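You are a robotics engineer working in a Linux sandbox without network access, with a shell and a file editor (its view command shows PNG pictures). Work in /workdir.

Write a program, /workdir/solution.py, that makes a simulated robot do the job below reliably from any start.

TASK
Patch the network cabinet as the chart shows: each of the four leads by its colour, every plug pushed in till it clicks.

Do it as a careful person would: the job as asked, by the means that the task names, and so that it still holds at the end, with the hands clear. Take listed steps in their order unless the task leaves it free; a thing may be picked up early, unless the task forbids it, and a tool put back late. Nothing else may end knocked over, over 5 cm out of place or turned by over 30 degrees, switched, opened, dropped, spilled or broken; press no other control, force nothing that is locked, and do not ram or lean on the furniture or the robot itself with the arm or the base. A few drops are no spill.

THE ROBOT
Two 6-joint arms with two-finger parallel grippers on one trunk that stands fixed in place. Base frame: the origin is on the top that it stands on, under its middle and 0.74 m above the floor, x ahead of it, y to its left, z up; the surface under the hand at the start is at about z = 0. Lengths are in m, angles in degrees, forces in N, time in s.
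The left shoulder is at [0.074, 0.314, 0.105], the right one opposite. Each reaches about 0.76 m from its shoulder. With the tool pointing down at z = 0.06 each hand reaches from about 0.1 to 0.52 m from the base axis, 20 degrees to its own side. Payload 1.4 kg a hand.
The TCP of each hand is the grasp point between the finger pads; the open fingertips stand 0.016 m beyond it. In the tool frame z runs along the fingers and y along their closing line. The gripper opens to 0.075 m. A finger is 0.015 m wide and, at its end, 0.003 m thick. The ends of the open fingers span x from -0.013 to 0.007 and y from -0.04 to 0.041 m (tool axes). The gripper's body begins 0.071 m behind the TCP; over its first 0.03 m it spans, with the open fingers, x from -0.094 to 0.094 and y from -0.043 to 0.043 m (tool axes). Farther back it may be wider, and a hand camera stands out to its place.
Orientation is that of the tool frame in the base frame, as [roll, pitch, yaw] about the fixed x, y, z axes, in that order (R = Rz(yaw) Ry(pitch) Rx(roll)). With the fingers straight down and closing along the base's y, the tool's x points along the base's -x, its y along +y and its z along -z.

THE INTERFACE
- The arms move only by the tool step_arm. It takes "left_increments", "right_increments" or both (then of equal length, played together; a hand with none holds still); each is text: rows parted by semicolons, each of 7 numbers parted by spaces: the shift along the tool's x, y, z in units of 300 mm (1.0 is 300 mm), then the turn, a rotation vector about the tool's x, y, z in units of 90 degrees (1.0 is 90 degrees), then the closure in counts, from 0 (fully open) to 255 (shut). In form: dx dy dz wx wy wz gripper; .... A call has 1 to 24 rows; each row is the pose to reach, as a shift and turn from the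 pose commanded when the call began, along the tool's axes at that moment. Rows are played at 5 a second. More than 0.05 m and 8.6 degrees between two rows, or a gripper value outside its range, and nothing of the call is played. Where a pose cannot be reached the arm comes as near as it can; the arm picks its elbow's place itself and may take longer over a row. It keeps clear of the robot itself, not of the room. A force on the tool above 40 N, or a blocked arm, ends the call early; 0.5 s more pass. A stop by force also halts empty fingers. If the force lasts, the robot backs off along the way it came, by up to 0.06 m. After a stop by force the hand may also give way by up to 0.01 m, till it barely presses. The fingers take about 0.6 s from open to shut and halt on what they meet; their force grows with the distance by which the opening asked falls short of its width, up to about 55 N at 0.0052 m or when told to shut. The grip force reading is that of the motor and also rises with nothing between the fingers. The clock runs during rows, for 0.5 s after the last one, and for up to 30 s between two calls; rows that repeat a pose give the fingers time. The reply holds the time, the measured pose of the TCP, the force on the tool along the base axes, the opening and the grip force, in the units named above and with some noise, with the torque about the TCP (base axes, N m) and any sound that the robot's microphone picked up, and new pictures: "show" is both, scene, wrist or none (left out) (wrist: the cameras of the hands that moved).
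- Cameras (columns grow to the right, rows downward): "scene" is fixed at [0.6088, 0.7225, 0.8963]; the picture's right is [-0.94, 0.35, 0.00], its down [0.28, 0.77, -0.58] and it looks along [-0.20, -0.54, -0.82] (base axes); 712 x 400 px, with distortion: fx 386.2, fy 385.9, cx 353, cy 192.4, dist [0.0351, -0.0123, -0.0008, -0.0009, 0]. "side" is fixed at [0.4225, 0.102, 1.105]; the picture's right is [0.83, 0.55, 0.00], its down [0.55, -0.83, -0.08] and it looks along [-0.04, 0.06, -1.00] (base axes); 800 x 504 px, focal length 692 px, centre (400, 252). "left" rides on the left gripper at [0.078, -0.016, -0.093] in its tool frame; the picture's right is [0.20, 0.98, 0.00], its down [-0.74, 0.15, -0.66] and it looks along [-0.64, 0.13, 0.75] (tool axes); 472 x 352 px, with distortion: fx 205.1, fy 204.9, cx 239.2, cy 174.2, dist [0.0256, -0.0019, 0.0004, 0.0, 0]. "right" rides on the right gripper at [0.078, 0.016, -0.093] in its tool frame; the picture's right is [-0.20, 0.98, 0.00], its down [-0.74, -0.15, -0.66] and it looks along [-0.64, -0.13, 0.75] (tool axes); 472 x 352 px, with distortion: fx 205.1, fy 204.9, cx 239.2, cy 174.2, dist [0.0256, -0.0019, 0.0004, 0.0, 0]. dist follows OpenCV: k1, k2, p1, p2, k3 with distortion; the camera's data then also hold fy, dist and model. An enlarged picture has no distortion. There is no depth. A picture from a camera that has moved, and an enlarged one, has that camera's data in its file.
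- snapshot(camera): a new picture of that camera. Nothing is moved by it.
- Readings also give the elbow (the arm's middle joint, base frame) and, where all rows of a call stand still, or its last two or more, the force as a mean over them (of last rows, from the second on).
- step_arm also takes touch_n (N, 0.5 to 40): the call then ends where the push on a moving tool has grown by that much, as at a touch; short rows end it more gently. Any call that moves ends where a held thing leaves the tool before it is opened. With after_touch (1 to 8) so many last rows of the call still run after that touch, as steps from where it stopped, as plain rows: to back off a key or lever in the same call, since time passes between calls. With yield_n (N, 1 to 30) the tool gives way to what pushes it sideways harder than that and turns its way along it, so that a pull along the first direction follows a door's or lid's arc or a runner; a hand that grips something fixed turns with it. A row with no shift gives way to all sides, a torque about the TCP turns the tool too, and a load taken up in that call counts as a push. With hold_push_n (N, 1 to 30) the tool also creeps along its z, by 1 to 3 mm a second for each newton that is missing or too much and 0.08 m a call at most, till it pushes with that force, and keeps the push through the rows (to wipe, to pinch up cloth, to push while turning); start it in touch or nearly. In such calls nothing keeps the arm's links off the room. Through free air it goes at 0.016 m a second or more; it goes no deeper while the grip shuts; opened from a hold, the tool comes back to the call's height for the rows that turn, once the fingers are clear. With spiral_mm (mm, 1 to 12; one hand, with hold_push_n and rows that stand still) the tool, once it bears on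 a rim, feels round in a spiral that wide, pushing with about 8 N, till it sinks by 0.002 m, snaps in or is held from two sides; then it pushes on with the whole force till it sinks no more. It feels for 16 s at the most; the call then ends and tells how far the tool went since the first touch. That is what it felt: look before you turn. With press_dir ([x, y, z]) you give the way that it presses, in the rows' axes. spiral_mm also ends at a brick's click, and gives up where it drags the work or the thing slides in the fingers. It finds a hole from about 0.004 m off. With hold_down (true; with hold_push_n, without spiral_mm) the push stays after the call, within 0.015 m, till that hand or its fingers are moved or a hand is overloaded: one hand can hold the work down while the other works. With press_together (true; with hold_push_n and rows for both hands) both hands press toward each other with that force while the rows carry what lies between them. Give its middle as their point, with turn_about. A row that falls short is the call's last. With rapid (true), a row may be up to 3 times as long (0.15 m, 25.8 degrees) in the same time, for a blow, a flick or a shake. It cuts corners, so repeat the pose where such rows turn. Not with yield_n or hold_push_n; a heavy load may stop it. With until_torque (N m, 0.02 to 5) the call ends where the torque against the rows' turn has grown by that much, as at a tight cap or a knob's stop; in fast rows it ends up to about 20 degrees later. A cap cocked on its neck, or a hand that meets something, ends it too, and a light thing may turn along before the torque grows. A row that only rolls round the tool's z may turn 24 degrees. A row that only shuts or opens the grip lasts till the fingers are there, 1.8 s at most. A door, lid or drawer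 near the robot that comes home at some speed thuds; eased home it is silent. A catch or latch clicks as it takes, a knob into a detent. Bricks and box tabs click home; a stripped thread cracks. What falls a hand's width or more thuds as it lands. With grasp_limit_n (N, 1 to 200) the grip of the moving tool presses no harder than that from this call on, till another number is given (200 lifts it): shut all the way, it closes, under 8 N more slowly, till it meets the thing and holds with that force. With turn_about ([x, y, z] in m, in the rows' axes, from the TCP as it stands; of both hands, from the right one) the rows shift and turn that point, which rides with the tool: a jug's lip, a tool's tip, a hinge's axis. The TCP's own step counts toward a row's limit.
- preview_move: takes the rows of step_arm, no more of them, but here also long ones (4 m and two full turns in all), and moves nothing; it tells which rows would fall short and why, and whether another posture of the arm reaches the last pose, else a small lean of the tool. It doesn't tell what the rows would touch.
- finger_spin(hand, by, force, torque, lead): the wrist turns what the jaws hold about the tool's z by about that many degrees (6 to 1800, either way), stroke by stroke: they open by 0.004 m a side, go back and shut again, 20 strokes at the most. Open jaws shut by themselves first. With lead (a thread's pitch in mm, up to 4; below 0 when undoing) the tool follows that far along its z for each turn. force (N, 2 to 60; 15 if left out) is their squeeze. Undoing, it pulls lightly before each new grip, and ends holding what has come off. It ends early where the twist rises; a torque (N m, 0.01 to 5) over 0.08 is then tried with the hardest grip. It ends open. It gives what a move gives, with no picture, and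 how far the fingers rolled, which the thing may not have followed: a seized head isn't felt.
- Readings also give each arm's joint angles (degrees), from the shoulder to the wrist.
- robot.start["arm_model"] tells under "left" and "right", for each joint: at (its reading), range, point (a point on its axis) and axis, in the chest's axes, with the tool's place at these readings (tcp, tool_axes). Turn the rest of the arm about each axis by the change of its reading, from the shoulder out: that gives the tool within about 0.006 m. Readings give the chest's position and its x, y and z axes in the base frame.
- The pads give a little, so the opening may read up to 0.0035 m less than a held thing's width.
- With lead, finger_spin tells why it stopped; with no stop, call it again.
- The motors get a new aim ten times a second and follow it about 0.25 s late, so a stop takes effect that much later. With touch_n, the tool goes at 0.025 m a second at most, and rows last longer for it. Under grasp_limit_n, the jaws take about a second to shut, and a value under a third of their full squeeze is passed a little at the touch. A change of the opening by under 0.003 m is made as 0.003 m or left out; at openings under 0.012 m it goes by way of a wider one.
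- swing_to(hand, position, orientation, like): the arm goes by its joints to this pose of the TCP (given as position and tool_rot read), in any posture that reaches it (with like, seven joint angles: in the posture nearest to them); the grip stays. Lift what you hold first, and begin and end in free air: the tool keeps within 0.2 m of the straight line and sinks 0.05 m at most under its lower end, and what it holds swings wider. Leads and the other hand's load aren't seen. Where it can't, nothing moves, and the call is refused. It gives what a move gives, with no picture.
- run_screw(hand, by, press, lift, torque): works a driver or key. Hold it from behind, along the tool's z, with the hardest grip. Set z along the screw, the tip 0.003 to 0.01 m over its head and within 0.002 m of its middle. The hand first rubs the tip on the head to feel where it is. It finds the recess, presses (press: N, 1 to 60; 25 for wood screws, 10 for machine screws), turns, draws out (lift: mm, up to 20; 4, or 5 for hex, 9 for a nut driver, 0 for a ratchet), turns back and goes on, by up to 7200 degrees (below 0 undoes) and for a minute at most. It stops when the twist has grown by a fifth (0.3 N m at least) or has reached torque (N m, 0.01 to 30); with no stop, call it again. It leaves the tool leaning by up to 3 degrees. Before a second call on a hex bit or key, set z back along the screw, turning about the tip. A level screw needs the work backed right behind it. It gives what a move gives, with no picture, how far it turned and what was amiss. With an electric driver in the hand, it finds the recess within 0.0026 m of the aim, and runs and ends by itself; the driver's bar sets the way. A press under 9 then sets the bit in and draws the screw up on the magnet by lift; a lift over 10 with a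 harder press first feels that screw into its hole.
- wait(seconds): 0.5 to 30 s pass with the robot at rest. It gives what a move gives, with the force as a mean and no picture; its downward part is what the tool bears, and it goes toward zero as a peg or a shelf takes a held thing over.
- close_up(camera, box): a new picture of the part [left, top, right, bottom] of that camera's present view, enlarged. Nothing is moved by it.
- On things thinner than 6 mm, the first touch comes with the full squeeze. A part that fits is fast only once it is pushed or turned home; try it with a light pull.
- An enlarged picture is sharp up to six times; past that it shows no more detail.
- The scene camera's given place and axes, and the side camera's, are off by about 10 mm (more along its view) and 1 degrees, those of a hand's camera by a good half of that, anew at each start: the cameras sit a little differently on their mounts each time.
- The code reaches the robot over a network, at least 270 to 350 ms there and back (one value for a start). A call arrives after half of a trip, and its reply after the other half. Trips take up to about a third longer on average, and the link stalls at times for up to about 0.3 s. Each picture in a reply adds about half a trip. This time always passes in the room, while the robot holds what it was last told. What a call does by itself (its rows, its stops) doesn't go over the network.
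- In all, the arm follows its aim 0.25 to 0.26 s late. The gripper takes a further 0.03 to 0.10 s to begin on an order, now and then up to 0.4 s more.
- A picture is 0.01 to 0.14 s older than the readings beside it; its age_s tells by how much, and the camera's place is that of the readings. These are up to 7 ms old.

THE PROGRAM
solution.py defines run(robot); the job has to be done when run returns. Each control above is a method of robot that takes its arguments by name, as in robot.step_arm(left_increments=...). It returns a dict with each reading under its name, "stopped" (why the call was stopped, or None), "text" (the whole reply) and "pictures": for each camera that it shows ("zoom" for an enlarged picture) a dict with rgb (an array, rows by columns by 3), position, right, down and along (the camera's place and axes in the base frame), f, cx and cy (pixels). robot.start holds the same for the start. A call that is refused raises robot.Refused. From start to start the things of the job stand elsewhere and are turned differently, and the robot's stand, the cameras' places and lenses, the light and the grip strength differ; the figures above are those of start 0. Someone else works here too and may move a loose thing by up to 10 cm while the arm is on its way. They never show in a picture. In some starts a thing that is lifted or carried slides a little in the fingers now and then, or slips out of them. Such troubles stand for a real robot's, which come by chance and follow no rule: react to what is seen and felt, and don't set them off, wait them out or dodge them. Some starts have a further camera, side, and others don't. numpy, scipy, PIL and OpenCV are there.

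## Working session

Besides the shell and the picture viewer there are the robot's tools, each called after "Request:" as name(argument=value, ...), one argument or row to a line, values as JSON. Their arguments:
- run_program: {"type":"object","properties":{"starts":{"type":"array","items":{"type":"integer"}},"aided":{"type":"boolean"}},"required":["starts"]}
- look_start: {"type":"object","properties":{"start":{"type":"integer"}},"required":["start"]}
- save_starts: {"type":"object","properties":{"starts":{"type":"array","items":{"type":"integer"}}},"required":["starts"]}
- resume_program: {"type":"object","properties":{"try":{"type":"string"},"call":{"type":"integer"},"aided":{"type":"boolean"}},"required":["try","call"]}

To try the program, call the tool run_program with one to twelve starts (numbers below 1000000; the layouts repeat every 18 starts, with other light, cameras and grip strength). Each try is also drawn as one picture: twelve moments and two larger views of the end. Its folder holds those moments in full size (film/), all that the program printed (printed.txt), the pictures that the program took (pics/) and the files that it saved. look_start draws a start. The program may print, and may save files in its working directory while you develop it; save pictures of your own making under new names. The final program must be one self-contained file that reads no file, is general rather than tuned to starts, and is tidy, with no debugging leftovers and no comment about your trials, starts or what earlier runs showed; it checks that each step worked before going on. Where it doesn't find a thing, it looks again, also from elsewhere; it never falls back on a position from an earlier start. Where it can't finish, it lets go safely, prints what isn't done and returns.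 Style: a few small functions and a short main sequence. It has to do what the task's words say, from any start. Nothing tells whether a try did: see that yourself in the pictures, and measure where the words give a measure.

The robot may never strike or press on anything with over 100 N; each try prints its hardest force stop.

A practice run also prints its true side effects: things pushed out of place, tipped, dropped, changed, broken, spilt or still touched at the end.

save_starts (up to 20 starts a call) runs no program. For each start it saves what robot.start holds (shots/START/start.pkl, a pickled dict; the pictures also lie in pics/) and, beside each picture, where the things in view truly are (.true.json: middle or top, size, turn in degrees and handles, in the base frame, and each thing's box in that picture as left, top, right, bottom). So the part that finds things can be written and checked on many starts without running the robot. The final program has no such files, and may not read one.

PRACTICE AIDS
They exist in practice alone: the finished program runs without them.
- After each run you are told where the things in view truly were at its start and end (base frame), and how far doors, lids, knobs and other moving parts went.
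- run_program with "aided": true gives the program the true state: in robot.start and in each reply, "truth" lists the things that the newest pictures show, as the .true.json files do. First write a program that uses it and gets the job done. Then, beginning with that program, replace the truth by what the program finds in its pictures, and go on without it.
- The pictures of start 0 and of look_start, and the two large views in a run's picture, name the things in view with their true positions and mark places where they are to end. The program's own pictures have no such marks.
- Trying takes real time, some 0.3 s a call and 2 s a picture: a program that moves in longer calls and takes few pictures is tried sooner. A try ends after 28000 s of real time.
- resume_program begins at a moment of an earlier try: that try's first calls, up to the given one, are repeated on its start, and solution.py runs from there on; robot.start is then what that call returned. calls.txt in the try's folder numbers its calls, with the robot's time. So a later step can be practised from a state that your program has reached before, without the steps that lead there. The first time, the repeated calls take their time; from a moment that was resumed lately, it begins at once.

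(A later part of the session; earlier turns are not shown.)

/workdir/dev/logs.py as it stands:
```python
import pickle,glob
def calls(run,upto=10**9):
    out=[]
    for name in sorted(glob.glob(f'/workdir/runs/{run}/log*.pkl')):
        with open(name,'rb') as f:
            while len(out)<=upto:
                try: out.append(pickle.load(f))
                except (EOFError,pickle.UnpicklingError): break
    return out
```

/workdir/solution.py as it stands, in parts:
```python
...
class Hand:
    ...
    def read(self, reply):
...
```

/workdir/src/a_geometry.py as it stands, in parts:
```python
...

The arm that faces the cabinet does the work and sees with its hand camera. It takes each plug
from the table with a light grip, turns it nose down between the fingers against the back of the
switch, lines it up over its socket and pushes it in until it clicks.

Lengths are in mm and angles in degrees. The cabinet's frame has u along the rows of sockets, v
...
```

```bash
cd /workdir && cat src/c_cabinet.py src/d_calibrate.py src/e_plug.py
```

```text
# ------------------------------------------------------------------ seeing the cabinet

FACE = 42  # height of the boxes' tops
TRAY, SWITCH, PANEL, SUPPLY = (-150, 150, -95, 95), (-120, 120, -78, -14), (-137, 53, 18, 82), (66, 138, 18, 82)
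SOCKETS = {'UPLINK': (-90, -40), '1': (-35, -40), '2': (20, -40), 'POWER': (85, -40), 'LINE IN': (-112, 45),
           'LIVING': (-66, 45), 'BEDROOM': (-20, 45), 'WALL PAD': (26, 45), 'DC OUT': (100, 45)}
ROUND = ('POWER', 'DC OUT')


def socket_place(name):
    return np.array([*SOCKETS[name], FACE], float)


def balanced(view):
    """The picture with the table's grey brought to (1, 1, 1)."""
    rgb = view.rgb.astype(np.float32)
    light = rgb.min(axis=2)
    grey = (light > .6 * np.percentile(light, 90)) & (light > .75 * rgb.max(axis=2))
    return rgb / (np.median(rgb[grey], axis=0) if grey.any() else 200)


def blueness(rgb):
    red, green, blue = np.moveaxis(rgb, -1, 0)
    return np.clip(np.minimum(blue - red, 2 * (blue - green)) / (blue + red + .1) / .25 - .2, 0, 1)


def inside(points, box, margin=0):
    x, y = points[..., 0], points[..., 1]
    return (x > box[0] - margin) & (x < box[1] + margin) & (y > box[2] - margin) & (y < box[3] + margin)


def guess_cabinet(view):
    """Where the pattern of the three boxes fits the picture best, as (score, the cabinet's frame)."""
    step, rgb = 5, balanced(view)
    points = grid(Pose((*SHOULDER[view.hand.side][:2] + (250, 0), FACE)), 400, 450, step)
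    blue = view.sample(blueness(rgb), points)
    dark = view.sample(np.clip(1.6 - 2 * rgb.max(axis=2), 0, 1) * (1 - blueness(rgb)), points)
    white = view.sample(np.clip(4 * rgb.min(axis=2) - 2.6, 0, 1), points)
    best = (0, None)
    for yaw in range(-180, 0, 4):
        spots = upright(0, 0, yaw).local(grid(Pose(), 180, 180, step))
        switch, panel, supply = (inside(spots, box).astype(np.float32) for box in (SWITCH, PANEL, SUPPLY))
        around = inside(spots, (-150, 150, -125, 100)) & ~inside(spots, (-125, 125, -100, -10))
        score = (cv2.filter2D(blue, -1, (switch - 1.5 * around).astype(np.float32)) + .3 * cv2.filter2D(white, -1, panel)
                 + .3 * cv2.filter2D(dark, -1, supply)) / switch.sum()
        row, column = np.unravel_index(score.argmax(), score.shape)
        if score.max() > best[0]:
            best = (score.max(), upright(*points[row, column, :2], yaw))
    return best


def socket_contrast(view, points, step, is_round):
    """For each of a grid's points: how much darker a socket there is than its rim, in the mean and on its worst side."""
    grey = view.sample(np.log(view.rgb.mean(axis=2, dtype=np.float32) + 20), points)
    x, y, _ = np.moveaxis(grid(Pose(), 9, 7, step), -1, 0)
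    across = abs(x) - abs(y) - (0 if is_round else 2)
    out = np.hypot(x, y) - 3.1 if is_round else np.maximum(abs(x) - 6.5, abs(y) - 4.5)
    edge = out * np.exp(-.5 * (out / max(.6, step)) ** 2)
    sides = []
    for part in ((across > 0) & (x > 0), (across > 0) & (x < 0), (across <= 0) & (y > 0), (across <= 0) & (y < 0)):
        rim, hole = np.maximum(edge * part, 0), np.maximum(-edge * part, 0)
        sides.append(cv2.filter2D(grey, -1, (rim / rim.sum() - hole / hole.sum()).astype(np.float32)))
    seen = cv2.erode(view.shows(points).astype(np.uint8), np.ones(x.shape, np.uint8))
    return np.mean(sides, axis=0) * seen, np.min(sides, axis=0) * seen


def peak(score):
    """Row and column of a map's highest point, between the samples."""
    row, column = np.unravel_index(score[1:-1, 1:-1].argmax(), np.subtract(score.shape, 2))
    lines = score[row:row + 3, column + 1], score[row + 1, column:column + 3]
    return np.array([row, column]) + 1 + [np.clip((a - c) / min(2 * (a - 2 * b + c), -1e-9), -1, 1) for a, b, c in lines]


def find_socket(view, cabinet, name, radius, shift=(0, 0, 0)):
    """The pixel of a socket's middle, looked for within `radius` of where it should be, or None."""
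    step = .25
    frame = Pose(cabinet(socket_place(name) + shift), cabinet.R)
    points = grid(frame, radius + 9, radius + 9, step)
    mean, worst = socket_contrast(view, points, step, name in ROUND)
    near = np.linalg.norm(points - frame.p, axis=-1) < radius
    spot = peak(np.where(near, mean + worst, 0))
    row, column = np.round(spot).astype(int)
    if worst[row, column] < max(.04, .35 * mean[row, column]) or not near[row - 1:row + 2, column - 1:column + 2].all():
        return None
    spot = peak(mean[row - 3:row + 4, column - 3:column + 4]) + (row - 3, column - 3)
    return view.project(points[0, 0] + step * frame.R[:, :2] @ spot[::-1])


def find_sockets(view, cabinet, search):
    """Pixels of the sockets by name; the whole pattern may lie up to `search` from where it should."""
    points = grid(cabinet @ Pose(FACE * Z), 150 + search, 80 + search, 1)
    maps = [np.clip(socket_contrast(view, points, 1, kind)[1], 0, .25) for kind in (False, True)]
    maps = [cv2.GaussianBlur(cv2.dilate(each, np.ones((5, 5), np.uint8)), (0, 0), 1.5) for each in maps]
    places, best = np.array([socket_place(name) - FACE * Z for name in SOCKETS]), (-1, None)
    for yaw in np.linspace(-.25, .25, 9) * search:
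        for scale in 1 + np.linspace(-.003, .003, 7) * search:
            for squeeze in 1 + np.linspace(-.003, .003, 3) * search:
                moved = np.round(places * (scale, scale * squeeze, 0) @ rotation(yaw * Z).T).astype(int)
                total = sum(maps[name in ROUND][80 + v:81 + v + 2 * search, 150 + u:151 + u + 2 * search]
                            for name, (u, v, _) in zip(SOCKETS, moved))
                if total.max() > best[0]:
                    row, column = np.unravel_index(total.argmax(), total.shape)
                    best = (total.max(), moved + (column - search, row - search, 0) - places)
    found = {name: find_socket(view, cabinet, name, 5, shift) for name, shift in zip(SOCKETS, best[1])}
    return {name: pixel for name, pixel in found.items() if pixel is not None}


def socket_errors(view, cabinet, sockets, pose):
    places = cabinet([socket_place(name) for name in sockets])
    return (view.project(places, pose) - list(sockets.values())).ravel()


def agreeing(view, cabinet, sockets):
    """Those of the found sockets that fit one pose of the camera, and the cabinet's frame as they show it."""
    while len(sockets) >= 5:
        def misfit(x):
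            return np.r_[socket_errors(view, cabinet, sockets, view.pose @ Pose(x[:3], rotation(x[3:]))), x / np.repeat([60, 10], 3)]
        fit = least_squares(misfit, np.zeros(6))
        errors = np.linalg.norm(fit.fun[:-6].reshape(-1, 2), axis=1)
        if errors.max() < .5 + view.f / 1000:
            return sockets, view.pose @ (view.pose @ Pose(fit.x[:3], rotation(fit.x[3:]))).inverse() @ cabinet
        sockets = {name: pixel for (name, pixel), error in zip(sockets.items(), errors) if error < errors.max()}
    return {}, None


def match_sockets(view, cabinet, search):
    """The pixels of five or more sockets by name, or nothing."""
    for radius in (search, 4):
        sockets, cabinet = agreeing(view, cabinet, find_sockets(view, cabinet, radius)) if cabinet else ({}, None)
    return sockets
# ------------------------------------------------------------------ calibration

def fingertip(views, point):
    """The pixel of the finger's end near a point of the tool, from views with the same opening."""
    size, fine = 30, 4
    near = views[0].project(point, views[0].hand.mount)
    bright = np.max([view.rgb.max(axis=2) for view in views], axis=0)
    patch = cv2.getRectSubPix(bright, (2 * size + 1,) * 2, tuple(near), patchType=cv2.CV_32F)
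    patch = cv2.resize(patch, None, fx=fine, fy=fine, interpolation=cv2.INTER_CUBIC)
    dark, light = np.percentile(patch, [3, 70])
    parts = cv2.connectedComponents((patch < .55 * dark + .45 * light).astype(np.uint8))[1]
    rows, columns = np.nonzero(parts == np.bincount(parts[-1], parts[-1] > 0).argmax())
    end = rows < rows.min() + 4 * fine
    return near + (np.array([columns[end].mean(), rows[end].mean()]) + .5) / fine - .5 - size


def fingertips(views):
    """Points of the tool and their pixels: the ends of the open fingers and of the shut ones."""
    opened, shut = [view for view in views if view.gap > 72], [view for view in views if view.gap < 3]
    seen = [(opened, (2.8, -40.5, 14.5)), (opened, (2.8, 40.5, 14.5)), (shut, (2.8, 0, 14.5))]
    return [(point, fingertip(group, point)) for group, point in seen if group]


def calibrate(hand, cabinet, sightings, tips=()):
    """Fits the joints' offsets, the camera's seat, the arm's seat and the cabinet's place to the sockets and fingertips seen.

    Gives the cabinet's frame and the largest error, in pixels, that is left at a fingertip.
    """
    spread = np.r_[1, 1, 1, 4, 1.5, 3, 8, 8, 8, .6, .6, .6, .6, .6, 8, 100, 100, 100, np.full(6 * len(sightings), .2)]
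    shoulder = Pose(SHOULDER[hand.side])

    def adopt(x):
        hand.offsets, hand.mount = x[:6], hand.given_mount @ Pose(x[6:9], rotation(x[9:12]))
        hand.base = shoulder @ Pose(x[14] * Z, rotation((*x[12:14], 0))) @ shoulder.inverse()
        for (view, _), play in zip(sightings, x[18:].reshape(-1, 6)):
            view.play = play
            view.place()
        return cabinet @ upright(*x[15:18])

    def misfit(x):
        frame = adopt(x)
        errors = [hand.views[0].project(point, hand.mount) - pixel for point, pixel in tips]
        errors += [socket_errors(view, frame, sockets, view.pose) for view, sockets in sightings]
        return np.r_[np.concatenate(errors) / .2, x / spread]

    rough = least_squares(misfit, np.zeros(len(spread)), loss='soft_l1')
    fit = least_squares(misfit, rough.x, loss='cauchy', f_scale=2)
    return adopt(fit.x), .2 * abs(fit.fun[:2 * len(tips)]).max(initial=0)


def correct(view, cabinet, sockets):
    """Corrects a view's pose for the play in the joints, by the sockets that it shows."""
    def misfit(play):
        pose = view.hand.tool_at(view.q + play) @ view.hand.mount
        return np.r_[socket_errors(view, cabinet, sockets, pose) / (.1 + view.f / 2000), play / .3]

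    view.play = least_squares(misfit, np.zeros(6), loss='soft_l1').x
    view.place()


# ------------------------------------------------------------------ the chart

COLOURS = ('yellow', 'green', 'red', 'black')
BOARD = Pose(R=rotation(62 * X))  # the chart's face; the chart's frame is at the middle of its lower edge


def on_chart(points):
    """Where the chart draws these points of the cabinet, in the chart's frame."""
    return BOARD(np.asarray(points, float) * (1.3, 1.3, 0) + (0, 129, 0))


def colour_map(view, colour):
    """How much each pixel is of a lead's colour, from 0 to 1."""
    red, green, blue = np.moveaxis(balanced(view), -1, 0)
    top = np.maximum(np.maximum(red, green), blue)
    if colour == 'black':
        return np.clip((.37 - top - np.maximum(blue - red - .04, 0)) / .14, 0, 1)
    lead = {'yellow': np.minimum(red, green) - blue - 2 * np.maximum(abs(red - green) - .2 * top, 0),
            'green': 1.4 * (green - np.maximum(red, blue)), 'red': red - 1.3 * np.maximum(green, blue) + .15 * top}[colour]
    return np.clip((lead / (top + .15) - .15) / .22, 0, 1)


def find_chart(views, cabinet):
    """The chart's frame, from the blue and the dark field of its drawing, and how well they fit."""
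    spots = grid(Pose(), 150, 96, 12).reshape(-1, 3)
    weights = np.array([inside(spots, SWITCH) - .7 * ~inside(spots, SWITCH, 4), .6 * inside(spots, SUPPLY) - .3 * (
        inside(spots, SUPPLY, 16) & ~inside(spots, SUPPLY, 4))])
    maps = []
    for view in views:
        free = ~view.gripper() & ~view.covered([cabinet(block(*TRAY, 0, FACE))])
        blue, dark = blueness(balanced(view)), np.clip(2.1 - 4 * balanced(view).max(axis=2), 0, 1)
        maps.append([cv2.GaussianBlur(each * free, (0, 0), 1.5) for each in (blue, dark * (1 - blue))])

    def best_of(places):
        points = np.array([(cabinet @ upright(*place))(on_chart(spots)) for place in places])
        scores = sum(view.sample(each, points) @ weight for view, pair in zip(views, maps) for each, weight in zip(pair, weights))
        return places[scores.argmax()], scores.max() / inside(spots, SWITCH).sum()

    place, score = best_of(np.mgrid[-300:301:20, 90:370:15, -45:46:7.5].reshape(3, -1).T)
    place, score = best_of(place + np.mgrid[-18:19:3, -15:16:3, -7.5:8:1.5].reshape(3, -1).T)
    return cabinet @ upright(*place), score


def read_chart(views, chart):
    """The sockets that the chart joins for each colour, as (back row, front row), or None where it is not plain."""
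    dot = (np.linalg.norm(grid(Pose(), 6, 6, 1), axis=-1) <= 6).astype(np.float32)
    plan = {}
    for colour in COLOURS:
        shades = [(view, colour_map(view, colour) * ~view.gripper()) for view in views]
        for row in (1, -1):
            names = [name for name in SOCKETS if SOCKETS[name][1] * row > 0 and (name in ROUND) == (colour == 'black')]
            spots = {name: chart(on_chart(grid(Pose(socket_place(name)), 24, 28, 1))) for name in names}
            scores = sorted((max(cv2.filter2D(view.sample(shade, spots[name]), -1, dot / dot.sum())[6:-6, 6:-6].max()
                                 for view, shade in shades), name) for name in names)
            if len(names) > 1 and scores[-1][0] < max(.4, 1.25 * scores[-2][0]):
                return None
            plan[colour] = (*plan.get(colour, ()), scores[-1][1])
    return plan if len(set(sum(plan.values(), ()))) == 8 else None


# ------------------------------------------------------------------ seeing a plug
# A plug's frame is at the middle of its body, with x toward the nose and y across its width.

def ring(x, radius):
    return np.array([(x, radius * np.cos(a), radius * np.sin(a)) for a in np.radians(np.arange(0, 360, 30))])


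CABLE = np.vstack([ring(-23, 3), ring(-45, 12)])  # where the cable may run


def plug_parts(colour, rolled=False):
    """Corners of a plug's body, of the sleeve behind it and of its nose."""
    half, bevel = ((14, 6, 6), 1.4) if colour == 'black' else ((14, 7, 6), .8)
    body = np.vstack([block(-1, 1, -1, 1, -1, 1) * (half + bevel * (axis - 1)) for axis in (X, Y, Z)])
    nose = np.vstack([block(14, 25.5, -6, 6, -4, 4), block(27, 27, -6, 6, -2.5, 2.5)])
    pin = np.vstack([ring(14, 2.6), ring(22.5, 2.6), ring(24, 1.5)])
    parts = body, np.vstack([ring(-14, 4), ring(-24, 2.8)]), pin if colour == 'black' else nose
    return [part[:, [0, 2, 1]] if rolled else part for part in parts]


def outside(corners, pixels):
    """How far the pixels lie outside the convex outline of the corners; below 0 they are inside."""
    hull = corners[cv2.convexHull(corners.astype(np.float32), returnPoints=False).ravel()]
    normals = (np.roll(hull, -1, axis=0) - hull)[:, ::-1] * (1, -1)
    normals /= np.linalg.norm(normals, axis=1, keepdims=True) + 1e-9
    return (pixels @ normals.T - (hull * normals).sum(axis=1)).max(axis=1)


class Patch:
    """The pixels of a view around a plug, with how much each is of the lead's colour."""

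    def __init__(self, view, shade, hidden, parts, plug, blur):
        self.view, self.parts = view, parts
        scale = view.f / max(view.pose.local(plug.p)[2], 50)
        self.blur = max(blur * scale, .7)
        step = max(int(self.blur), 1)
        corners = view.project(plug(np.vstack(parts)))
        low, high = (np.clip(edge, 0, view.size).astype(int) for edge in (corners.min(0) - 12 * scale, corners.max(0) + 12 * scale))
        pixels = np.mgrid[low[0]:high[0]:step, low[1]:high[1]:step].reshape(2, -1).T
        body, sleeve = (outside(view.project(plug(part)), pixels) for part in parts[:2])
        cable = outside(view.project(plug(CABLE)), pixels)
        keep = (np.minimum(body, sleeve) < 2 * scale + 2 * self.blur) & (cable > self.blur) & ~hidden[pixels[:, 1], pixels[:, 0]]
        self.pixels = pixels[keep]
        seen, free = (cv2.GaussianBlur(each.astype(np.float32), (0, 0), self.blur) for each in (shade * ~hidden, ~hidden))
        self.shade = (seen / (free + 1e-6))[self.pixels[:, 1], self.pixels[:, 0]]
        self.area = (step / scale) ** 2

    def misfit(self, plug):
        """For each pixel, by how much its colour differs from that of a plug at this pose; weighted by its area."""
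        body, sleeve, nose = (.5 - .5 * np.tanh(.85 * outside(self.view.project(plug(part)), self.pixels) / self.blur)
                              for part in self.parts)
        in_front = np.clip(plug.local(self.view.pose.p)[0] - 14, 0, 1)
        return (np.maximum(body, sleeve) * (1 - in_front * nose) - self.shade) * self.area ** .5


def fit_plug(sights, parts, plug, spread, blurs=(4, 2, 1, .4), also=lambda plug: []):
    """Fits a plug's pose to (view, colour map, hidden mask) triples; `spread` is how unsure its shifts and turns are.

    Gives the pose, the area that the colour does not match, and the area seen.
    """
    x, spread = np.zeros(6), np.asarray(spread, float)

    def moved(x):
        return plug @ Pose(x[:3] * spread[:3], rotation(x[3:] * spread[3:]))

    for blur in blurs:
        patches = [Patch(*sight, parts, moved(x), blur) for sight in sights]
        x = least_squares(lambda x: np.concatenate([*(patch.misfit(moved(x)) for patch in patches), .5 * x, also(moved(x))]),
                          x, ftol=1e-3, max_nfev=15).x
    return (moved(x), sum((patch.misfit(moved(x)) ** 2).sum() for patch in patches),
            sum(len(patch.pixels) * patch.area for patch in patches))


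def grown(mask, radius):
    return cv2.distanceTransform((~mask).astype(np.uint8), cv2.DIST_L2, 3) <= radius


def sight(view, colour, darkest=.5):
    """The view, its colour map, and the mask of where a plug is hidden by the fingers or by other leads."""
    rgb, shade = cv2.blur(balanced(view), (3, 3)), colour_map(view, colour)
    light = rgb.max(axis=2)
    others = np.max([colour_map(view, each) for each in COLOURS if each not in (colour, 'black')], axis=0) > .6
    if colour == 'black':
        gloss = cv2.getStructuringElement(cv2.MORPH_ELLIPSE, (13, 13) if view.f > 300 else (3, 3))
        shade = cv2.morphologyEx(np.clip((darkest - light - np.maximum(rgb[..., 2] - rgb[..., 0] - .04, 0)) / .16, 0, 1), cv2.MORPH_CLOSE, gloss)
    dark = view.gripper() & (light < .45) | (light < .3) & (shade < .9) & (colour != 'black')
    return view, shade, view.gripper(False) | dark | grown(others & (shade < .5), 1 + view.f // 300)


def edge_strength(view, shades, point, across):
    """How sharp a step the picture has at the line from point - across to point + across."""
    line = view.project(np.linspace(point - across, point + across, 24))
    normal = unit(line[-1] - line[0])[::-1] * (1, -1) * view.f / 550
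    pixels = (line + np.array([-3, -1, 1, 3])[:, None, None] * normal).astype(np.float32)
    a, b, c, d = cv2.remap(shades, pixels[..., 0], pixels[..., 1], cv2.INTER_LINEAR).mean(axis=1)
    return max(np.linalg.norm(c - b) - min(np.linalg.norm(b - a), np.linalg.norm(d - c)), 0)


def tilted_to_edges(view, plug, parts, span):
    """Turns the plug about its upper front edge until its upper rear edge and its nose's end fit; gives how well, and the pose."""
    body, _, nose = parts
    up = np.sign(plug.local(view.pose.p)[2])
    top, ahead = up * (body[:, 2].max() - .3), view.project(plug(X)) - view.project(plug.p)
    end = nose[(view.project(plug(nose * (1, 0, 1))) @ ahead).argmax()]
    edges = ((-13.7, 0, top), body[:, 1].max() - 2), (end * (1, 0, 1), max(abs(end[1]) - 1, 1))
    hinge, shades = Pose((13.7, 0, top)), np.log(view.rgb.astype(np.float32) + 15)
    poses = [plug @ hinge @ Pose(R=rotation(turn * Y)) @ hinge.inverse() for turn in np.arange(-span, span + .1, .5)]
    strengths = np.array([[edge_strength(view, shades, pose(point), half * pose.R[:, 1]) for point, half in edges] for pose in poses])
    scores = cv2.GaussianBlur(np.tanh(strengths / .5) @ [[1], [.7]], (1, 0), 0, sigmaY=3)
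    return scores.max(), poses[scores.argmax()]


def droop(pose):
    """The angle of a plug in the tool's frame, from the fingers' direction toward the camera's side."""
    return heading(pose.R[[2, 0], 0])


def fit_held(view, colour, parts, expected):
    """The pose in the tool's frame of the plug between the fingers, or None. Its droop is likely near the expected one."""
    sights, spread, fits = [sight(view, colour)], np.array([6, .5, 6, .7, .15, .7]), []
    trust = 20 if colour == 'black' else 40  # in the colour, as against the edges

    def off_pads(plug):
        return [.3 * plug.local(view.tool(PADS))[2]]

    for angle in range(0, 113, 14):
        start = view.tool @ Pose(PADS, rotation((angle - 90) * Y)) @ Pose(7 * X)
        plug, wrong, area = fit_plug(sights, parts, start, spread, (4, 1.5, .5), off_pads)
        score, plug = tilted_to_edges(view, plug, parts, 9)
        surprise = min(((droop(view.tool.inverse() @ plug) - expected) / 30) ** 2, .6) + off_pads(plug)[0] ** 2 / 16
        fits.append((score - trust * wrong / (area + 1) - surprise - (area < 100), plug))
    plug = fit_plug(sights, parts, max(fits, key=lambda fit: fit[0])[1], spread, (1, .4), off_pads)[0]
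    plug, wrong, area = fit_plug(sights, parts, tilted_to_edges(view, plug, parts, 5)[1], spread, (.6, .3), off_pads)
    return view.tool.inverse() @ tilted_to_edges(view, plug, parts, 8)[1] if area > 100 and wrong < .04 * area else None
```

```bash
cd /workdir && cat src/f_room.py src/g_survey.py; cat tmp/sum.py; cat tmp/lint.py; cat dev/watch.py dev/hook.py; ls runs | tail -20
```

```text
# ------------------------------------------------------------------ moving about

BALLS = np.array([(-25, 0, -10, 10), (-55, 0, -30, 13), (-83, -30, -52, 15), (-83, 30, -52, 15), (-45, -25, -75, 25),
                  (-45, 25, -75, 25), (0, -25, -80, 20), (0, 25, -80, 20), (-35, 0, -120, 45), (50, 0, -100, 18),
                  (88, -12, -100, 18), (88, 12, -100, 18), (-44, 0, -166, 42)], float)  # the hand: centre and radius
STAND = ((-45, 45, -45, 45, 0, 60), (-30, 30, -30, 30, 0, 900), (20, 100, 260, 340, 0, 135), (20, 100, -340, -260, 0, 135))
CRUISE = 225  # the empty hand travels above the arches of the leads
LOW = 50  # a plug is carried as low as it can be from here up, so that the lead does not drag the other plug along
DETOURS = ((0, 0, 1), (0, 70, 1), (70, 0, 1), (70, 70, 1), (150, 150, 1), (70, 70, 0), (150, 150, 0), (70, 150, 1), (150, 70, 1),
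           (230, 230, 1), (230, 230, 0))  # how far the arm is drawn in at either end of a way, and whether it goes straight up and down


def finger_edges(gap):
    """Points along the outer faces of the two fingers, in the tool's frame."""
    z = np.arange(14., -45, -3)
    rear, out = np.interp(z, (-50, -32, 16), (-90, -51, -5)), gap / 2 + np.interp(z, (-59, -12, 16), (27, 7.5, 3))
    return np.vstack([np.column_stack([6 + part * (rear - 6), sign * out, z]) for part in (0, .33, .67, 1) for sign in (1, -1)])


class Cell:
    """The working arm and what is known of the things around it."""

    def __init__(self, hand, cabinet):
        self.hand, self.cabinet, self.chart, self.view = hand, cabinet, None, None
        self.plugged, self.last_seen, self.failed = {}, {}, []

    @property
    def front(self):
        """The heading from the cabinet's back to its front."""
        return heading(-self.cabinet.R[:, 1])

    def homeward(self, point):
        """The heading from a point to the shoulder."""
        return heading(SHOULDER[self.hand.side] - point)

    def socket(self, name):
        return self.cabinet(socket_place(name))

    def sockets_with(self, colour):
        return [self.socket(name) for name, each in self.plugged.items() if each == colour]

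    def boxes(self):
        """The things on the table to keep clear of, each as a frame and the limits of a box in it."""
        boxes = [(Pose(), limits) for limits in STAND]
        walls = (-150, 150, -95, -92), (-150, 150, 92, 95), (-150, -147, -95, 95), (147, 150, -95, 95)
        boxes += [(self.cabinet, (*wall, 0, 25)) for wall in walls] + [(self.cabinet, (*box, 0, FACE)) for box in (SWITCH, PANEL, SUPPLY)]
        boxes += [(self.cabinet @ Pose(socket_place(name)), (-7, 7, -6, 6, 0, 50)) for name in self.plugged]
        return boxes + ([(self.chart @ BOARD, (-225, 225, 0, 315, -150, 8))] if self.chart else [])

    def room(self, points):
        """How far these points are from the nearest thing on the table."""
        gaps = []
        for frame, limits in self.boxes():
            local = frame.local(points)
            gaps.append(np.linalg.norm(np.maximum(np.maximum(limits[::2] - local, local - limits[1::2]), 0), axis=-1))
        return np.min(gaps, axis=0)

    def clearance(self, path):
        """The least room around the hand, but for its fingertips, and the wrist along a list of joint angles."""
        frames = [forward(self.hand.side, q + self.hand.offsets) for q in path]
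        points = self.hand.base([[*tool(BALLS[:, :3]), wrist((-74, 0, 0))] for tool, wrist in frames])
        return (np.minimum(self.room(points), points[..., 2]) - np.r_[BALLS[:, 3], 40]).min()

    def allows(self, pose, room=2):
        return self.hand.margin(pose) > 1.5 and self.clearance([self.hand.joints(pose)]) > room

    def raised(self, pose, height, inward=0):
        """The pose lifted to a height and drawn toward the shoulder, leaning outward as far as the arm needs."""
        out = level(pose.p - SHOULDER[self.hand.side])
        place = pose.p + max(height - pose.p[2], 0) * Z - inward * out
        for lean in (0, 5, -5, 10, -10, 15, 20, 25, 30, 40, 50):
            lifted = Pose(place, rotation(lean * np.cross(out, Z)) @ pose.R)
            if self.hand.margin(lifted) > 1:
                return lifted
        return None

    def routes(self, goal, lowest):
        """Lists of joint angles up, across and down to the goal; in the later ones the arm is drawn in, or has less room."""
        hand, start, narrow = self.hand, self.hand.target, []
        enough = min(20, self.clearance([hand.q, hand.joints(goal)]) - 1)
        for first, last, steep in DETOURS:
            for height in range(lowest, max(lowest, 140) + 16, 15):
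                stops = (start, steep * height, 0), (start, height, first), (goal, height, last), (goal, steep * height, 0)
                stops = start, *(self.raised(*stop) for stop in stops), goal
                stops = [hand.joints(stop) for stop in stops if stop]
                legs = [by_joints(hand.side, a, b, 25) if abs(a - b).max() > .05 else [] for a, b in zip(stops, stops[1:])]
                if self.room([hand.tool_at(q)(hand.load) for q in sum(legs[1:-1], stops[1:2])]).min() > 12:
                    path = sum(legs, []) or stops[-1:]
                    room = self.clearance(path)
                    if room > enough:
                        yield path
                        break
                    narrow += [(room, path)] * bool(room > min(0, enough - 1))
        yield from (path for _, path in sorted(narrow, key=lambda each: -each[0])[:2])

    def route(self, poses, lowest=CRUISE):
        """A way to the first of these poses from which the arm can go on through the others, or None."""
        then = [self.hand.joints(pose) for pose in poses[1:]]
        return next((way for way in islice(self.routes(poses[0], lowest), 7) if self.hand.reaches(way + then)), None)

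    def travel(self, goal, lowest=CRUISE):
        hand = self.hand
        if hand.adrift:
            hand.steady()
        way = self.route([goal], lowest)
        if not way:
            raise Trouble('the way is blocked')
        if not hand.follow(way) or hand.pose.apart(goal)[0] > 25:
            hand.adrift = True
            raise Trouble('the arm was stopped on its way')
        hand.sag = np.clip(hand.aim.p[2] - hand.reading.p[2], 0, 12) * Z


# ------------------------------------------------------------------ the first look

STUDY = ((0, (0, -70, 150), 0, 10), (0, (-110, -60, 130), -45, 15), (0, (-120, 0, 120), -85, 5), (0, (0, -10, 130), 0, 35),
         (0, (110, -60, 130), 45, 15), (255, (120, 0, 120), 85, 5), (255, (70, 10, 110), -30, 5), (255, (-70, 10, 110), 30, 5),
         (255, (0, -30, 120), 0, 20), (255, (0, 20, 110), 0, -15))  # poses over the cabinet: closure, place, turn and lean


def go_by_joints(hand, q):
    if not hand.follow(by_joints(hand.side, hand.q, np.asarray(q, float))):
        raise Trouble('the arm was stopped on its way')


def lookout(hand, point, lowest=0):
    """Joint angles, with the arm drawn in, at which the camera has a point in the free half of its picture."""
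    def miss(q):
        tool = hand.tool_at(q)
        local = (tool @ hand.mount).local(point)
        return abs(local[1] / local[2] + .36) + max(lowest - tool.p[2], 0)

    swivel = np.clip(heading(point - SHOULDER[hand.side]), -140, 140)
    return min((np.array([swivel, -25, elbow, 86, 90, 0]) for elbow in range(64, 116, 2)), key=miss)


def draw_in(hand):
    """Shuts the fingers and lifts the hand from its start to near the shoulder."""
    hand.grip(0)
    swivel = hand.q[0] + np.sign(SHOULDER[hand.side][1]) * 6
    go_by_joints(hand, (swivel, -20, 105, 85, 90, 0))
    go_by_joints(hand, (swivel, -25, 88, 86, 90, 0))


def sight_cabinet(hand, point):
    """Looks toward a point and then at what seems to be the cabinet; gives its frame, the view and its sockets."""
    go_by_joints(hand, lookout(hand, point))
    score, cabinet = guess_cabinet(hand.look())
    if score > .5:
        go_by_joints(hand, lookout(hand, cabinet.p))
        view = hand.look(cabinet.p + FACE * Z, 1.5)
        cabinet = guess_cabinet(view)[1]
        sockets = match_sockets(view, cabinet, 30)
        if len(sockets) >= 7:
            return cabinet, view, sockets
    return None


def choose_hand(hands):
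    """The hand whose arm faces the cabinet, and its sighting of the cabinet. The other arm turns aside."""
    for inward, far in ((15, 300), (-20, 230), (40, 230), (-20, 380), (45, 380)):
        for hand in hands:
            sighting = sight_cabinet(hand, upright(*SHOULDER[hand.side][:2], -inward * np.sign(SHOULDER[hand.side][1]))(far * X))
            if sighting:
                main, other = sorted(hands, key=lambda each: abs(sighting[0].local(SHOULDER[each.side])[0]))
                sighting = sighting if main is hand else sight_cabinet(main, sighting[0].p)
            if sighting:
                go_by_joints(other, (60 * np.sign(SHOULDER[other.side][1]), -25, 88, 86, 90, 0))
                return main, sighting
    raise Trouble('the cabinet is not to be seen')


def study_chart(cell):
    """Finds the chart and reads it."""
    hand, views, middle = cell.hand, [], cell.cabinet((-50, 280, 110))
    for aside in (0, -90, 90):
        go_by_joints(hand, lookout(hand, middle + cell.cabinet.R @ (aside, 0, 30)))
        views.append(hand.look(middle, 1.4))
        cell.chart, score = find_chart(views, cell.cabinet)
        plan = score > .4 * len(views) and read_chart(views, cell.chart)
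        if plan:
            return plan
    raise Trouble('the chart cannot be read')


def measure_arm(cell, sightings):
    """Looks at the sockets and the fingertips from many sides and calibrates the arm by them."""
    hand = cell.hand
    for shift in ((0, 0, 0), (25, -20, 10), (-25, -35, 5)):
        for closure, place, turn, lean in STUDY:
            pose = cell.raised(Pose(cell.cabinet(np.add(place, shift)), tool_axes(cell.front + turn, lean)), 0)
            if pose and cell.allows(pose, 15) and cell.route([pose], place[2]):
                hand.closure = closure
                cell.travel(pose, place[2])
                view = hand.look()
                sightings.append((view, match_sockets(view, cell.cabinet, 20)))
        sightings = [each for each in sightings if each[1]]
        cell.cabinet, error = calibrate(hand, cell.cabinet, sightings, fingertips(hand.views))
        if len(sightings) >= 5 and error < 1.2:
            return
    raise Trouble('the arm could not be calibrated')


def survey(robot):
    """Gives the cell and the sockets for each lead."""
    hands = [Hand(robot, side) for side in SHOULDER]
    for hand in hands:
        draw_in(hand)
    hand, (cabinet, view, sockets) = choose_hand(hands)
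    cell = Cell(hand, calibrate(hand, cabinet, [(view, sockets)])[0])
    plan = study_chart(cell)
    measure_arm(cell, [(view, sockets)])
    return cell, plan
"""only what was out of the ordinary"""
import sys,re,glob,subprocess
for pat in sys.argv[1:]:
  for d in sorted(glob.glob(f'/workdir/runs/{pat}*')):
    run=d.split('/')[-1];print('#',run);ok=[]
    for l in subprocess.run(['/workdir/tmp/nt.sh',run],capture_output=True,text=True).stdout.splitlines():
        if re.fullmatch(r'\d+ survey \w+ ; ',l): continue
        plain=l.count('dab')<=2 and l.count('held')<=3 and '!!' not in l and l.count('laid')<=1 and 'SNAP' in l and l.count('press')==1
        if plain: w=l.split();ok.append(w[0]+w[1][0]+'L'*l.count('laid')+'R'*(' R|' in l or ' R;' in l)+'p'*(l.count('held')-2)+'d'*(l.count('dab')-1))
        elif re.fullmatch(r'\d+ inspect \d; ',l) or 'All four' in l: ok.append('i'+l.split()[2][0])
        else: print(re.sub(r'(dab [^;]*; ){3,}(dab [^;]*; )',r'dab... \2',l)[:600])
    print('  ok:',*ok)
import ast,builtins,sys
src=open('/workdir/solution.py').read();t=ast.parse(src)
bound={n.id for n in ast.walk(t) if isinstance(n,ast.Name) and not isinstance(n.ctx,ast.Load)}|{n.name for n in ast.walk(t) if isinstance(n,(ast.FunctionDef,ast.ClassDef,ast.ExceptHandler))}|{n.arg for n in ast.walk(t) if isinstance(n,ast.arg)}|{(n.asname or n.name) for n in ast.walk(t) if isinstance(n,ast.alias)}
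used={n.id for n in ast.walk(t) if isinstance(n,ast.Name) and isinstance(n.ctx,ast.Load)};attrs={n.attr for n in ast.walk(t) if isinstance(n,ast.Attribute)}
print('undefined',used-bound-set(dir(builtins)),'unused',{b for b in bound-used-attrs if b and not b.startswith('_')})
D={}
for n in ast.walk(t):
    if isinstance(n,ast.FunctionDef): D.setdefault(n.name,n)
for n in ast.walk(t):
    if isinstance(n,ast.Call):
        name=getattr(n.func,'id',None) or getattr(n.func,'attr',None);f=D.get(name)
        if f and name not in('pose','target','insert') and not any(isinstance(a,ast.Starred) for a in n.args) and not f.args.vararg:
            A=[a.arg for a in f.args.args if a.arg not in('self','s')];k=len(n.args)+len([x for x in n.keywords if x.arg in A])
            if not len(A)-len(f.args.defaults)<=k<=len(A): print('args?',name,n.lineno)
# ---- logs the truth beside the program's beliefs (aided runs); never feeds it back
NOTES = open('notes.txt', 'w'); W = {}
def note(*a):
    NOTES.write(' '.join([str(W['spy'].n)] + [str(x) for x in a]) + '\n'); NOTES.flush()
def fixed_shot(at=None, zoom=1, cam=None):
    r = W['spy']; pics = r.start['pictures']; cam = cam or ('side' if 'side' in pics else 'scene'); c = pics[cam]
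    if at is None: return r.snapshot(camera=cam)
    size = np.array(c['rgb'].shape[1::-1]); l = camera_pose(c).local(at); m = np.array([c['cx'], c['cy']]) + c['f'] * l[:2] / l[2]
    k = np.clip(m - size / zoom / 2, 0, size - size / zoom)
    return r.close_up(camera=cam, box=[float(v) for v in (*k, *k + size / zoom)])
def true_near(point, colour):
    """the true plug nearest to a point, in the cabinet's frame"""
    cell = W['cell']; ts = [t for t in W.get('truth') or [] if t['name'] == colour + ' plug']
    if not ts: return None
    t = min(ts, key=lambda t: np.linalg.norm(W['T'].local(np.array(t['centre']) * 1e3) - cell.cabinet.local(point)))
    return W['T'].local(np.array(t['centre']) * 1e3).round().astype(int), t['tilt'], int(wrap(t['yaw'] - 90 - heading(-W['T'].R[:, 1])))
def watch(name, after, owner=None):
    space = owner.__dict__ if owner else globals(); f = space[name]
    def g(*a, **k):
        out = f(*a, **k); after(out, *a, **k); return out
    g.__name__ = name; setattr(owner, name, g) if owner else space.__setitem__(name, g)
def _survey(out, robot):
    W['cell'] = out[0]; W['cab'] = out[0].cabinet; t = [t for t in robot.start.get('truth') or [] if t['name'] == 'network cabinet']
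    W['T'] = upright(t[0]['centre'][0] * 1e3, t[0]['centre'][1] * 1e3, t[0]['yaw']) if t else None
    h = out[0].hand; c = out[0]; pickle.dump((h.offsets, h.mount.p, h.mount.R, c.cabinet.p, c.cabinet.R, h.base.p, h.base.R), open('cal.pkl', 'wb'))
    pickle.dump((h.side, c.chart.p, c.chart.R, out[1]), open('cell.pkl', 'wb'))
    note('survey', h.side, 'PLAN WRONG' * (out[1] != {'yellow': ('LINE IN', 'UPLINK'), 'green': ('BEDROOM', '1'), 'red': ('WALL PAD', '2'), 'black': ('DC OUT', 'POWER')}))
watch('survey', _survey)
def _look(out, hand, *a, **k): W['truth'] = W['spy'].last.get('truth')
watch('look', _look, Hand)
def said(p): c = W['cell']; return '%s az %d' % (c.cabinet.local(p.p).round().astype(int), wrap(heading(p.R[:, 0]) - c.front))
watch('approach', lambda o, cell, colour, *a: note(' grasp', said(o[0]), 'cost %d' % o[1].cost, *([o[1].turn, o[1].lean, o[1].aside, o[1].along, o[1].gap] if o[1].cost else []), '| true', true_near(o[0].p, colour)))
watch('lay_down', lambda o, cell, colour, *a: note(' laid', cell.cabinet.local(cell.last_seen[colour]).round()))
def _measure(o, held, *a):
    h = held.hand; W['held'] = held; t = true_near(h.pose(held.pose.p), held.colour)
    lean = np.degrees(np.arcsin(-unit(h.pose.R[:, 0] * (1, 1, 0)) @ h.pose.R[:, 2]))
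    note('  held', held.pose.p, '%.0f' % held.angle, 'R' * held.rolled, *(('| %.0f%+d' % (lean, t[1]), 'err', (W['cell'].cabinet.local(h.pose(held.pose(1.5 * X))) - t[0]).round()) if t else ()))
watch('measure', _measure, Held)
def _feel(o, cell, held, name, ahead):
    W['mouth'] = o; W['F'] = np.column_stack([ahead, np.cross(Z, ahead), Z]); note('  mouth', (o - cell.socket(name)) @ W['F'], 'lean %.0f' % np.degrees(np.arcsin(-ahead @ cell.hand.pose.R[:, 2])))
watch('feel_for_socket', _feel)
watch('pose_at_socket', lambda o, *a: (W.pop('mouth', 0), o[1] and note('  tilt', o[1])))
watch('turning_path', lambda o, c, h, *a: W.update(opt=a))
watch('plan_turning', lambda *a: note('  pivot', *W['opt']))
watch('shift_lead', lambda *a: note('  SHIFTED'))
watch('dab', lambda o, held, p: 'mouth' in W and note('  dab', (o - W['mouth']) @ W['F']))
watch('press_home', lambda o, hand, *a, **k: note('  press', ((hand.pose(W['held'].tip) - W['mouth']) @ W['F']).round(), 'SNAP' * hand.clicked))
_connect = connect
def connect(cell, colour, name):
    note(colour, name); W['n'] = W.get('n', 0) + 1; assert W['n'] < 15
    _connect(cell, colour, name)
watch('inspect', lambda o, cell: note('inspect', len(cell.plugged), *(['MOVED', W['cab'].local(cell.cabinet.p)] if cell.cabinet is not W['cab'] else [])))
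watch('choose_plug', lambda o, cell, *a: fixed_shot(cell.cabinet.p, 1.4))
def print(*a): note('!!', *a)
_run = run
def run(robot):
    W['spy'] = Spy(robot)
    try: _run(W['spy'])
    except Exception: note('CRASH', ''.join(traceback.format_exc().splitlines(True)[-7:])[-700:])
# ---- development hooks
import pickle, time, traceback
np.set_printoptions(suppress=True, precision=1, linewidth=250)
class Spy:
    def __init__(s, robot):
        s.r = robot; s.start = robot.start; s.Refused = robot.Refused; s.n = 0; s.k = 0; s.last = robot.start; s.f = open('log.pkl', 'wb')
        pickle.dump(('start', {}, robot.start), s.f)
    def __getattr__(s, name):
        def call(**kw):
            o = getattr(s.r, name)(**kw); s.n += 1; s.last = o
            if s.f.tell() > 30e6: s.f.close(); s.k += 1; s.f = open('log%02d.pkl' % s.k, 'wb')
            pickle.dump((name, kw, o), s.f); s.f.flush()
            return o
        return call
040_start7
040_start8
041_start19
041_start22
041_start24
041_start27
041_start28
041_start29
042_start1
043_start19
043_start24
043_start28
043_start33
043_start35
044_start19
045_start19
046_start19
047_start19
048_start19
049_start19
```

```bash
cd /workdir && cat > dev/mk.sh <<'EOF'
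#!/bin/bash
cd /workdir; python3 - "$@" <<'PY'
import sys, glob
parts = [open(f).read().strip('\n') for f in sorted(glob.glob('src/[a-y]_*.py')) + sys.argv[1:]]
open('solution.py', 'w').write('\n\n\n'.join(parts) + '\n')
PY
EOF
python3 - <<'EOF'
p='/workdir/src/a_geometry.py'
s=open(p).read()
s=s.replace('''The arm that faces the cabinet does the work and sees with its hand camera. It takes each plug
from the table with a light grip, turns it nose down between the fingers against the back of the
switch, lines it up over its socket and pushes it in until it clicks.
''','''The arm that faces the cabinet does the work and sees with its hand camera. It reads the chart and
calibrates itself on the sockets. Then it takes each plug from the table, turns it nose down between
its eased fingers against the back of the switch, feels for the socket and pushes until it clicks.
''')
open(p,'w').write(s)
EOF
dev/mk.sh && python3 tmp/lint.py && awk '{ if (length($0)>140) c++ } END {print c}' solution.py && cp -r src bak/src_050 && cat tmp/nt.sh && ls runs/043_start35 && head -5 runs/043_start35/calls.txt
sed -e "/^watch('choose_plug'/d" dev/watch.py > dev/notes.py && dev/mk.sh dev/hook.py dev/notes.py && tail -12 solution.py; df -h /workdir | tail -1
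```

```text
undefined set() unused {'run'}
5
#!/bin/bash
# nt.sh run [from [to]] : compact notes, one line for each attempt
awk -v a=${2:-0} -v b=${3:-99999} '$1+0>=a && $1+0<=b' /workdir/runs/$1/notes.txt | sed -E 's/array\(//; s/\]\), /] /; s/,//g; s/ +/ /g; s/\[ /[/g; s/ \]/]/g; s/\. / /g; s/\.\]/]/g; s/[()]//g; s/connect: //; s/^[0-9]+ (dab|press|mouth)/\1/' | { if [ -z "$V" ]; then sed -E 's/ err .*//; s/held \[[^]]*\]/held/; s/ \| /|/; s/\|true.*//; s/ cost 0//'; else cat; fi; } | cut -c1-150 | awk '/^[0-9]+ (green|red|yellow|black|inspect) /{printf "\n"} {printf "%s; ", $0} END{print ""}'
cal.pkl
calls.txt
cell.pkl
film
film.png
log.pkl
log01.pkl
log02.pkl
notes.txt
pics
printed.txt
solution.py
1 1.5 s step_arm
2 3.6 s step_arm
3 5.1 s step_arm
4 6.7 s step_arm
5 8.8 s step_arm
watch('press_home', lambda o, hand, *a, **k: note('  press', ((hand.pose(W['held'].tip) - W['mouth']) @ W['F']).round(), 'SNAP' * hand.clicked))
_connect = connect
def connect(cell, colour, name):
    note(colour, name); W['n'] = W.get('n', 0) + 1; assert W['n'] < 15
    _connect(cell, colour, name)
watch('inspect', lambda o, cell: note('inspect', len(cell.plugged), *(['MOVED', W['cab'].local(cell.cabinet.p)] if cell.cabinet is not W['cab'] else [])))
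def print(*a): note('!!', *a)
_run = run
def run(robot):
    W['spy'] = Spy(robot)
    try: _run(W['spy'])
    except Exception: note('CRASH', ''.join(traceback.format_exc().splitlines(True)[-7:])[-700:])
/dev/vda        252G  4.1G   78G   6% /
```

```bash
cd /workdir && sed -i "s/; assert W\['n'\] < 15//" dev/notes.py && sed -i "s/^def print(\*a): note('!!', \*a)/_print = print\ndef print(*a): note('!!', *a); _print(*a)/" dev/notes.py && dev/mk.sh dev/hook.py dev/notes.py && tail -12 solution.py && python3 -c "import ast;ast.parse(open('solution.py').read())"
```

```text
_connect = connect
def connect(cell, colour, name):
    note(colour, name); W['n'] = W.get('n', 0) + 1
    _connect(cell, colour, name)
watch('inspect', lambda o, cell: note('inspect', len(cell.plugged), *(['MOVED', W['cab'].local(cell.cabinet.p)] if cell.cabinet is not W['cab'] else [])))
_print = print
def print(*a): note('!!', *a); _print(*a)
_run = run
def run(robot):
    W['spy'] = Spy(robot)
    try: _run(W['spy'])
    except Exception: note('CRASH', ''.join(traceback.format_exc().splitlines(True)[-7:])[-700:])
```

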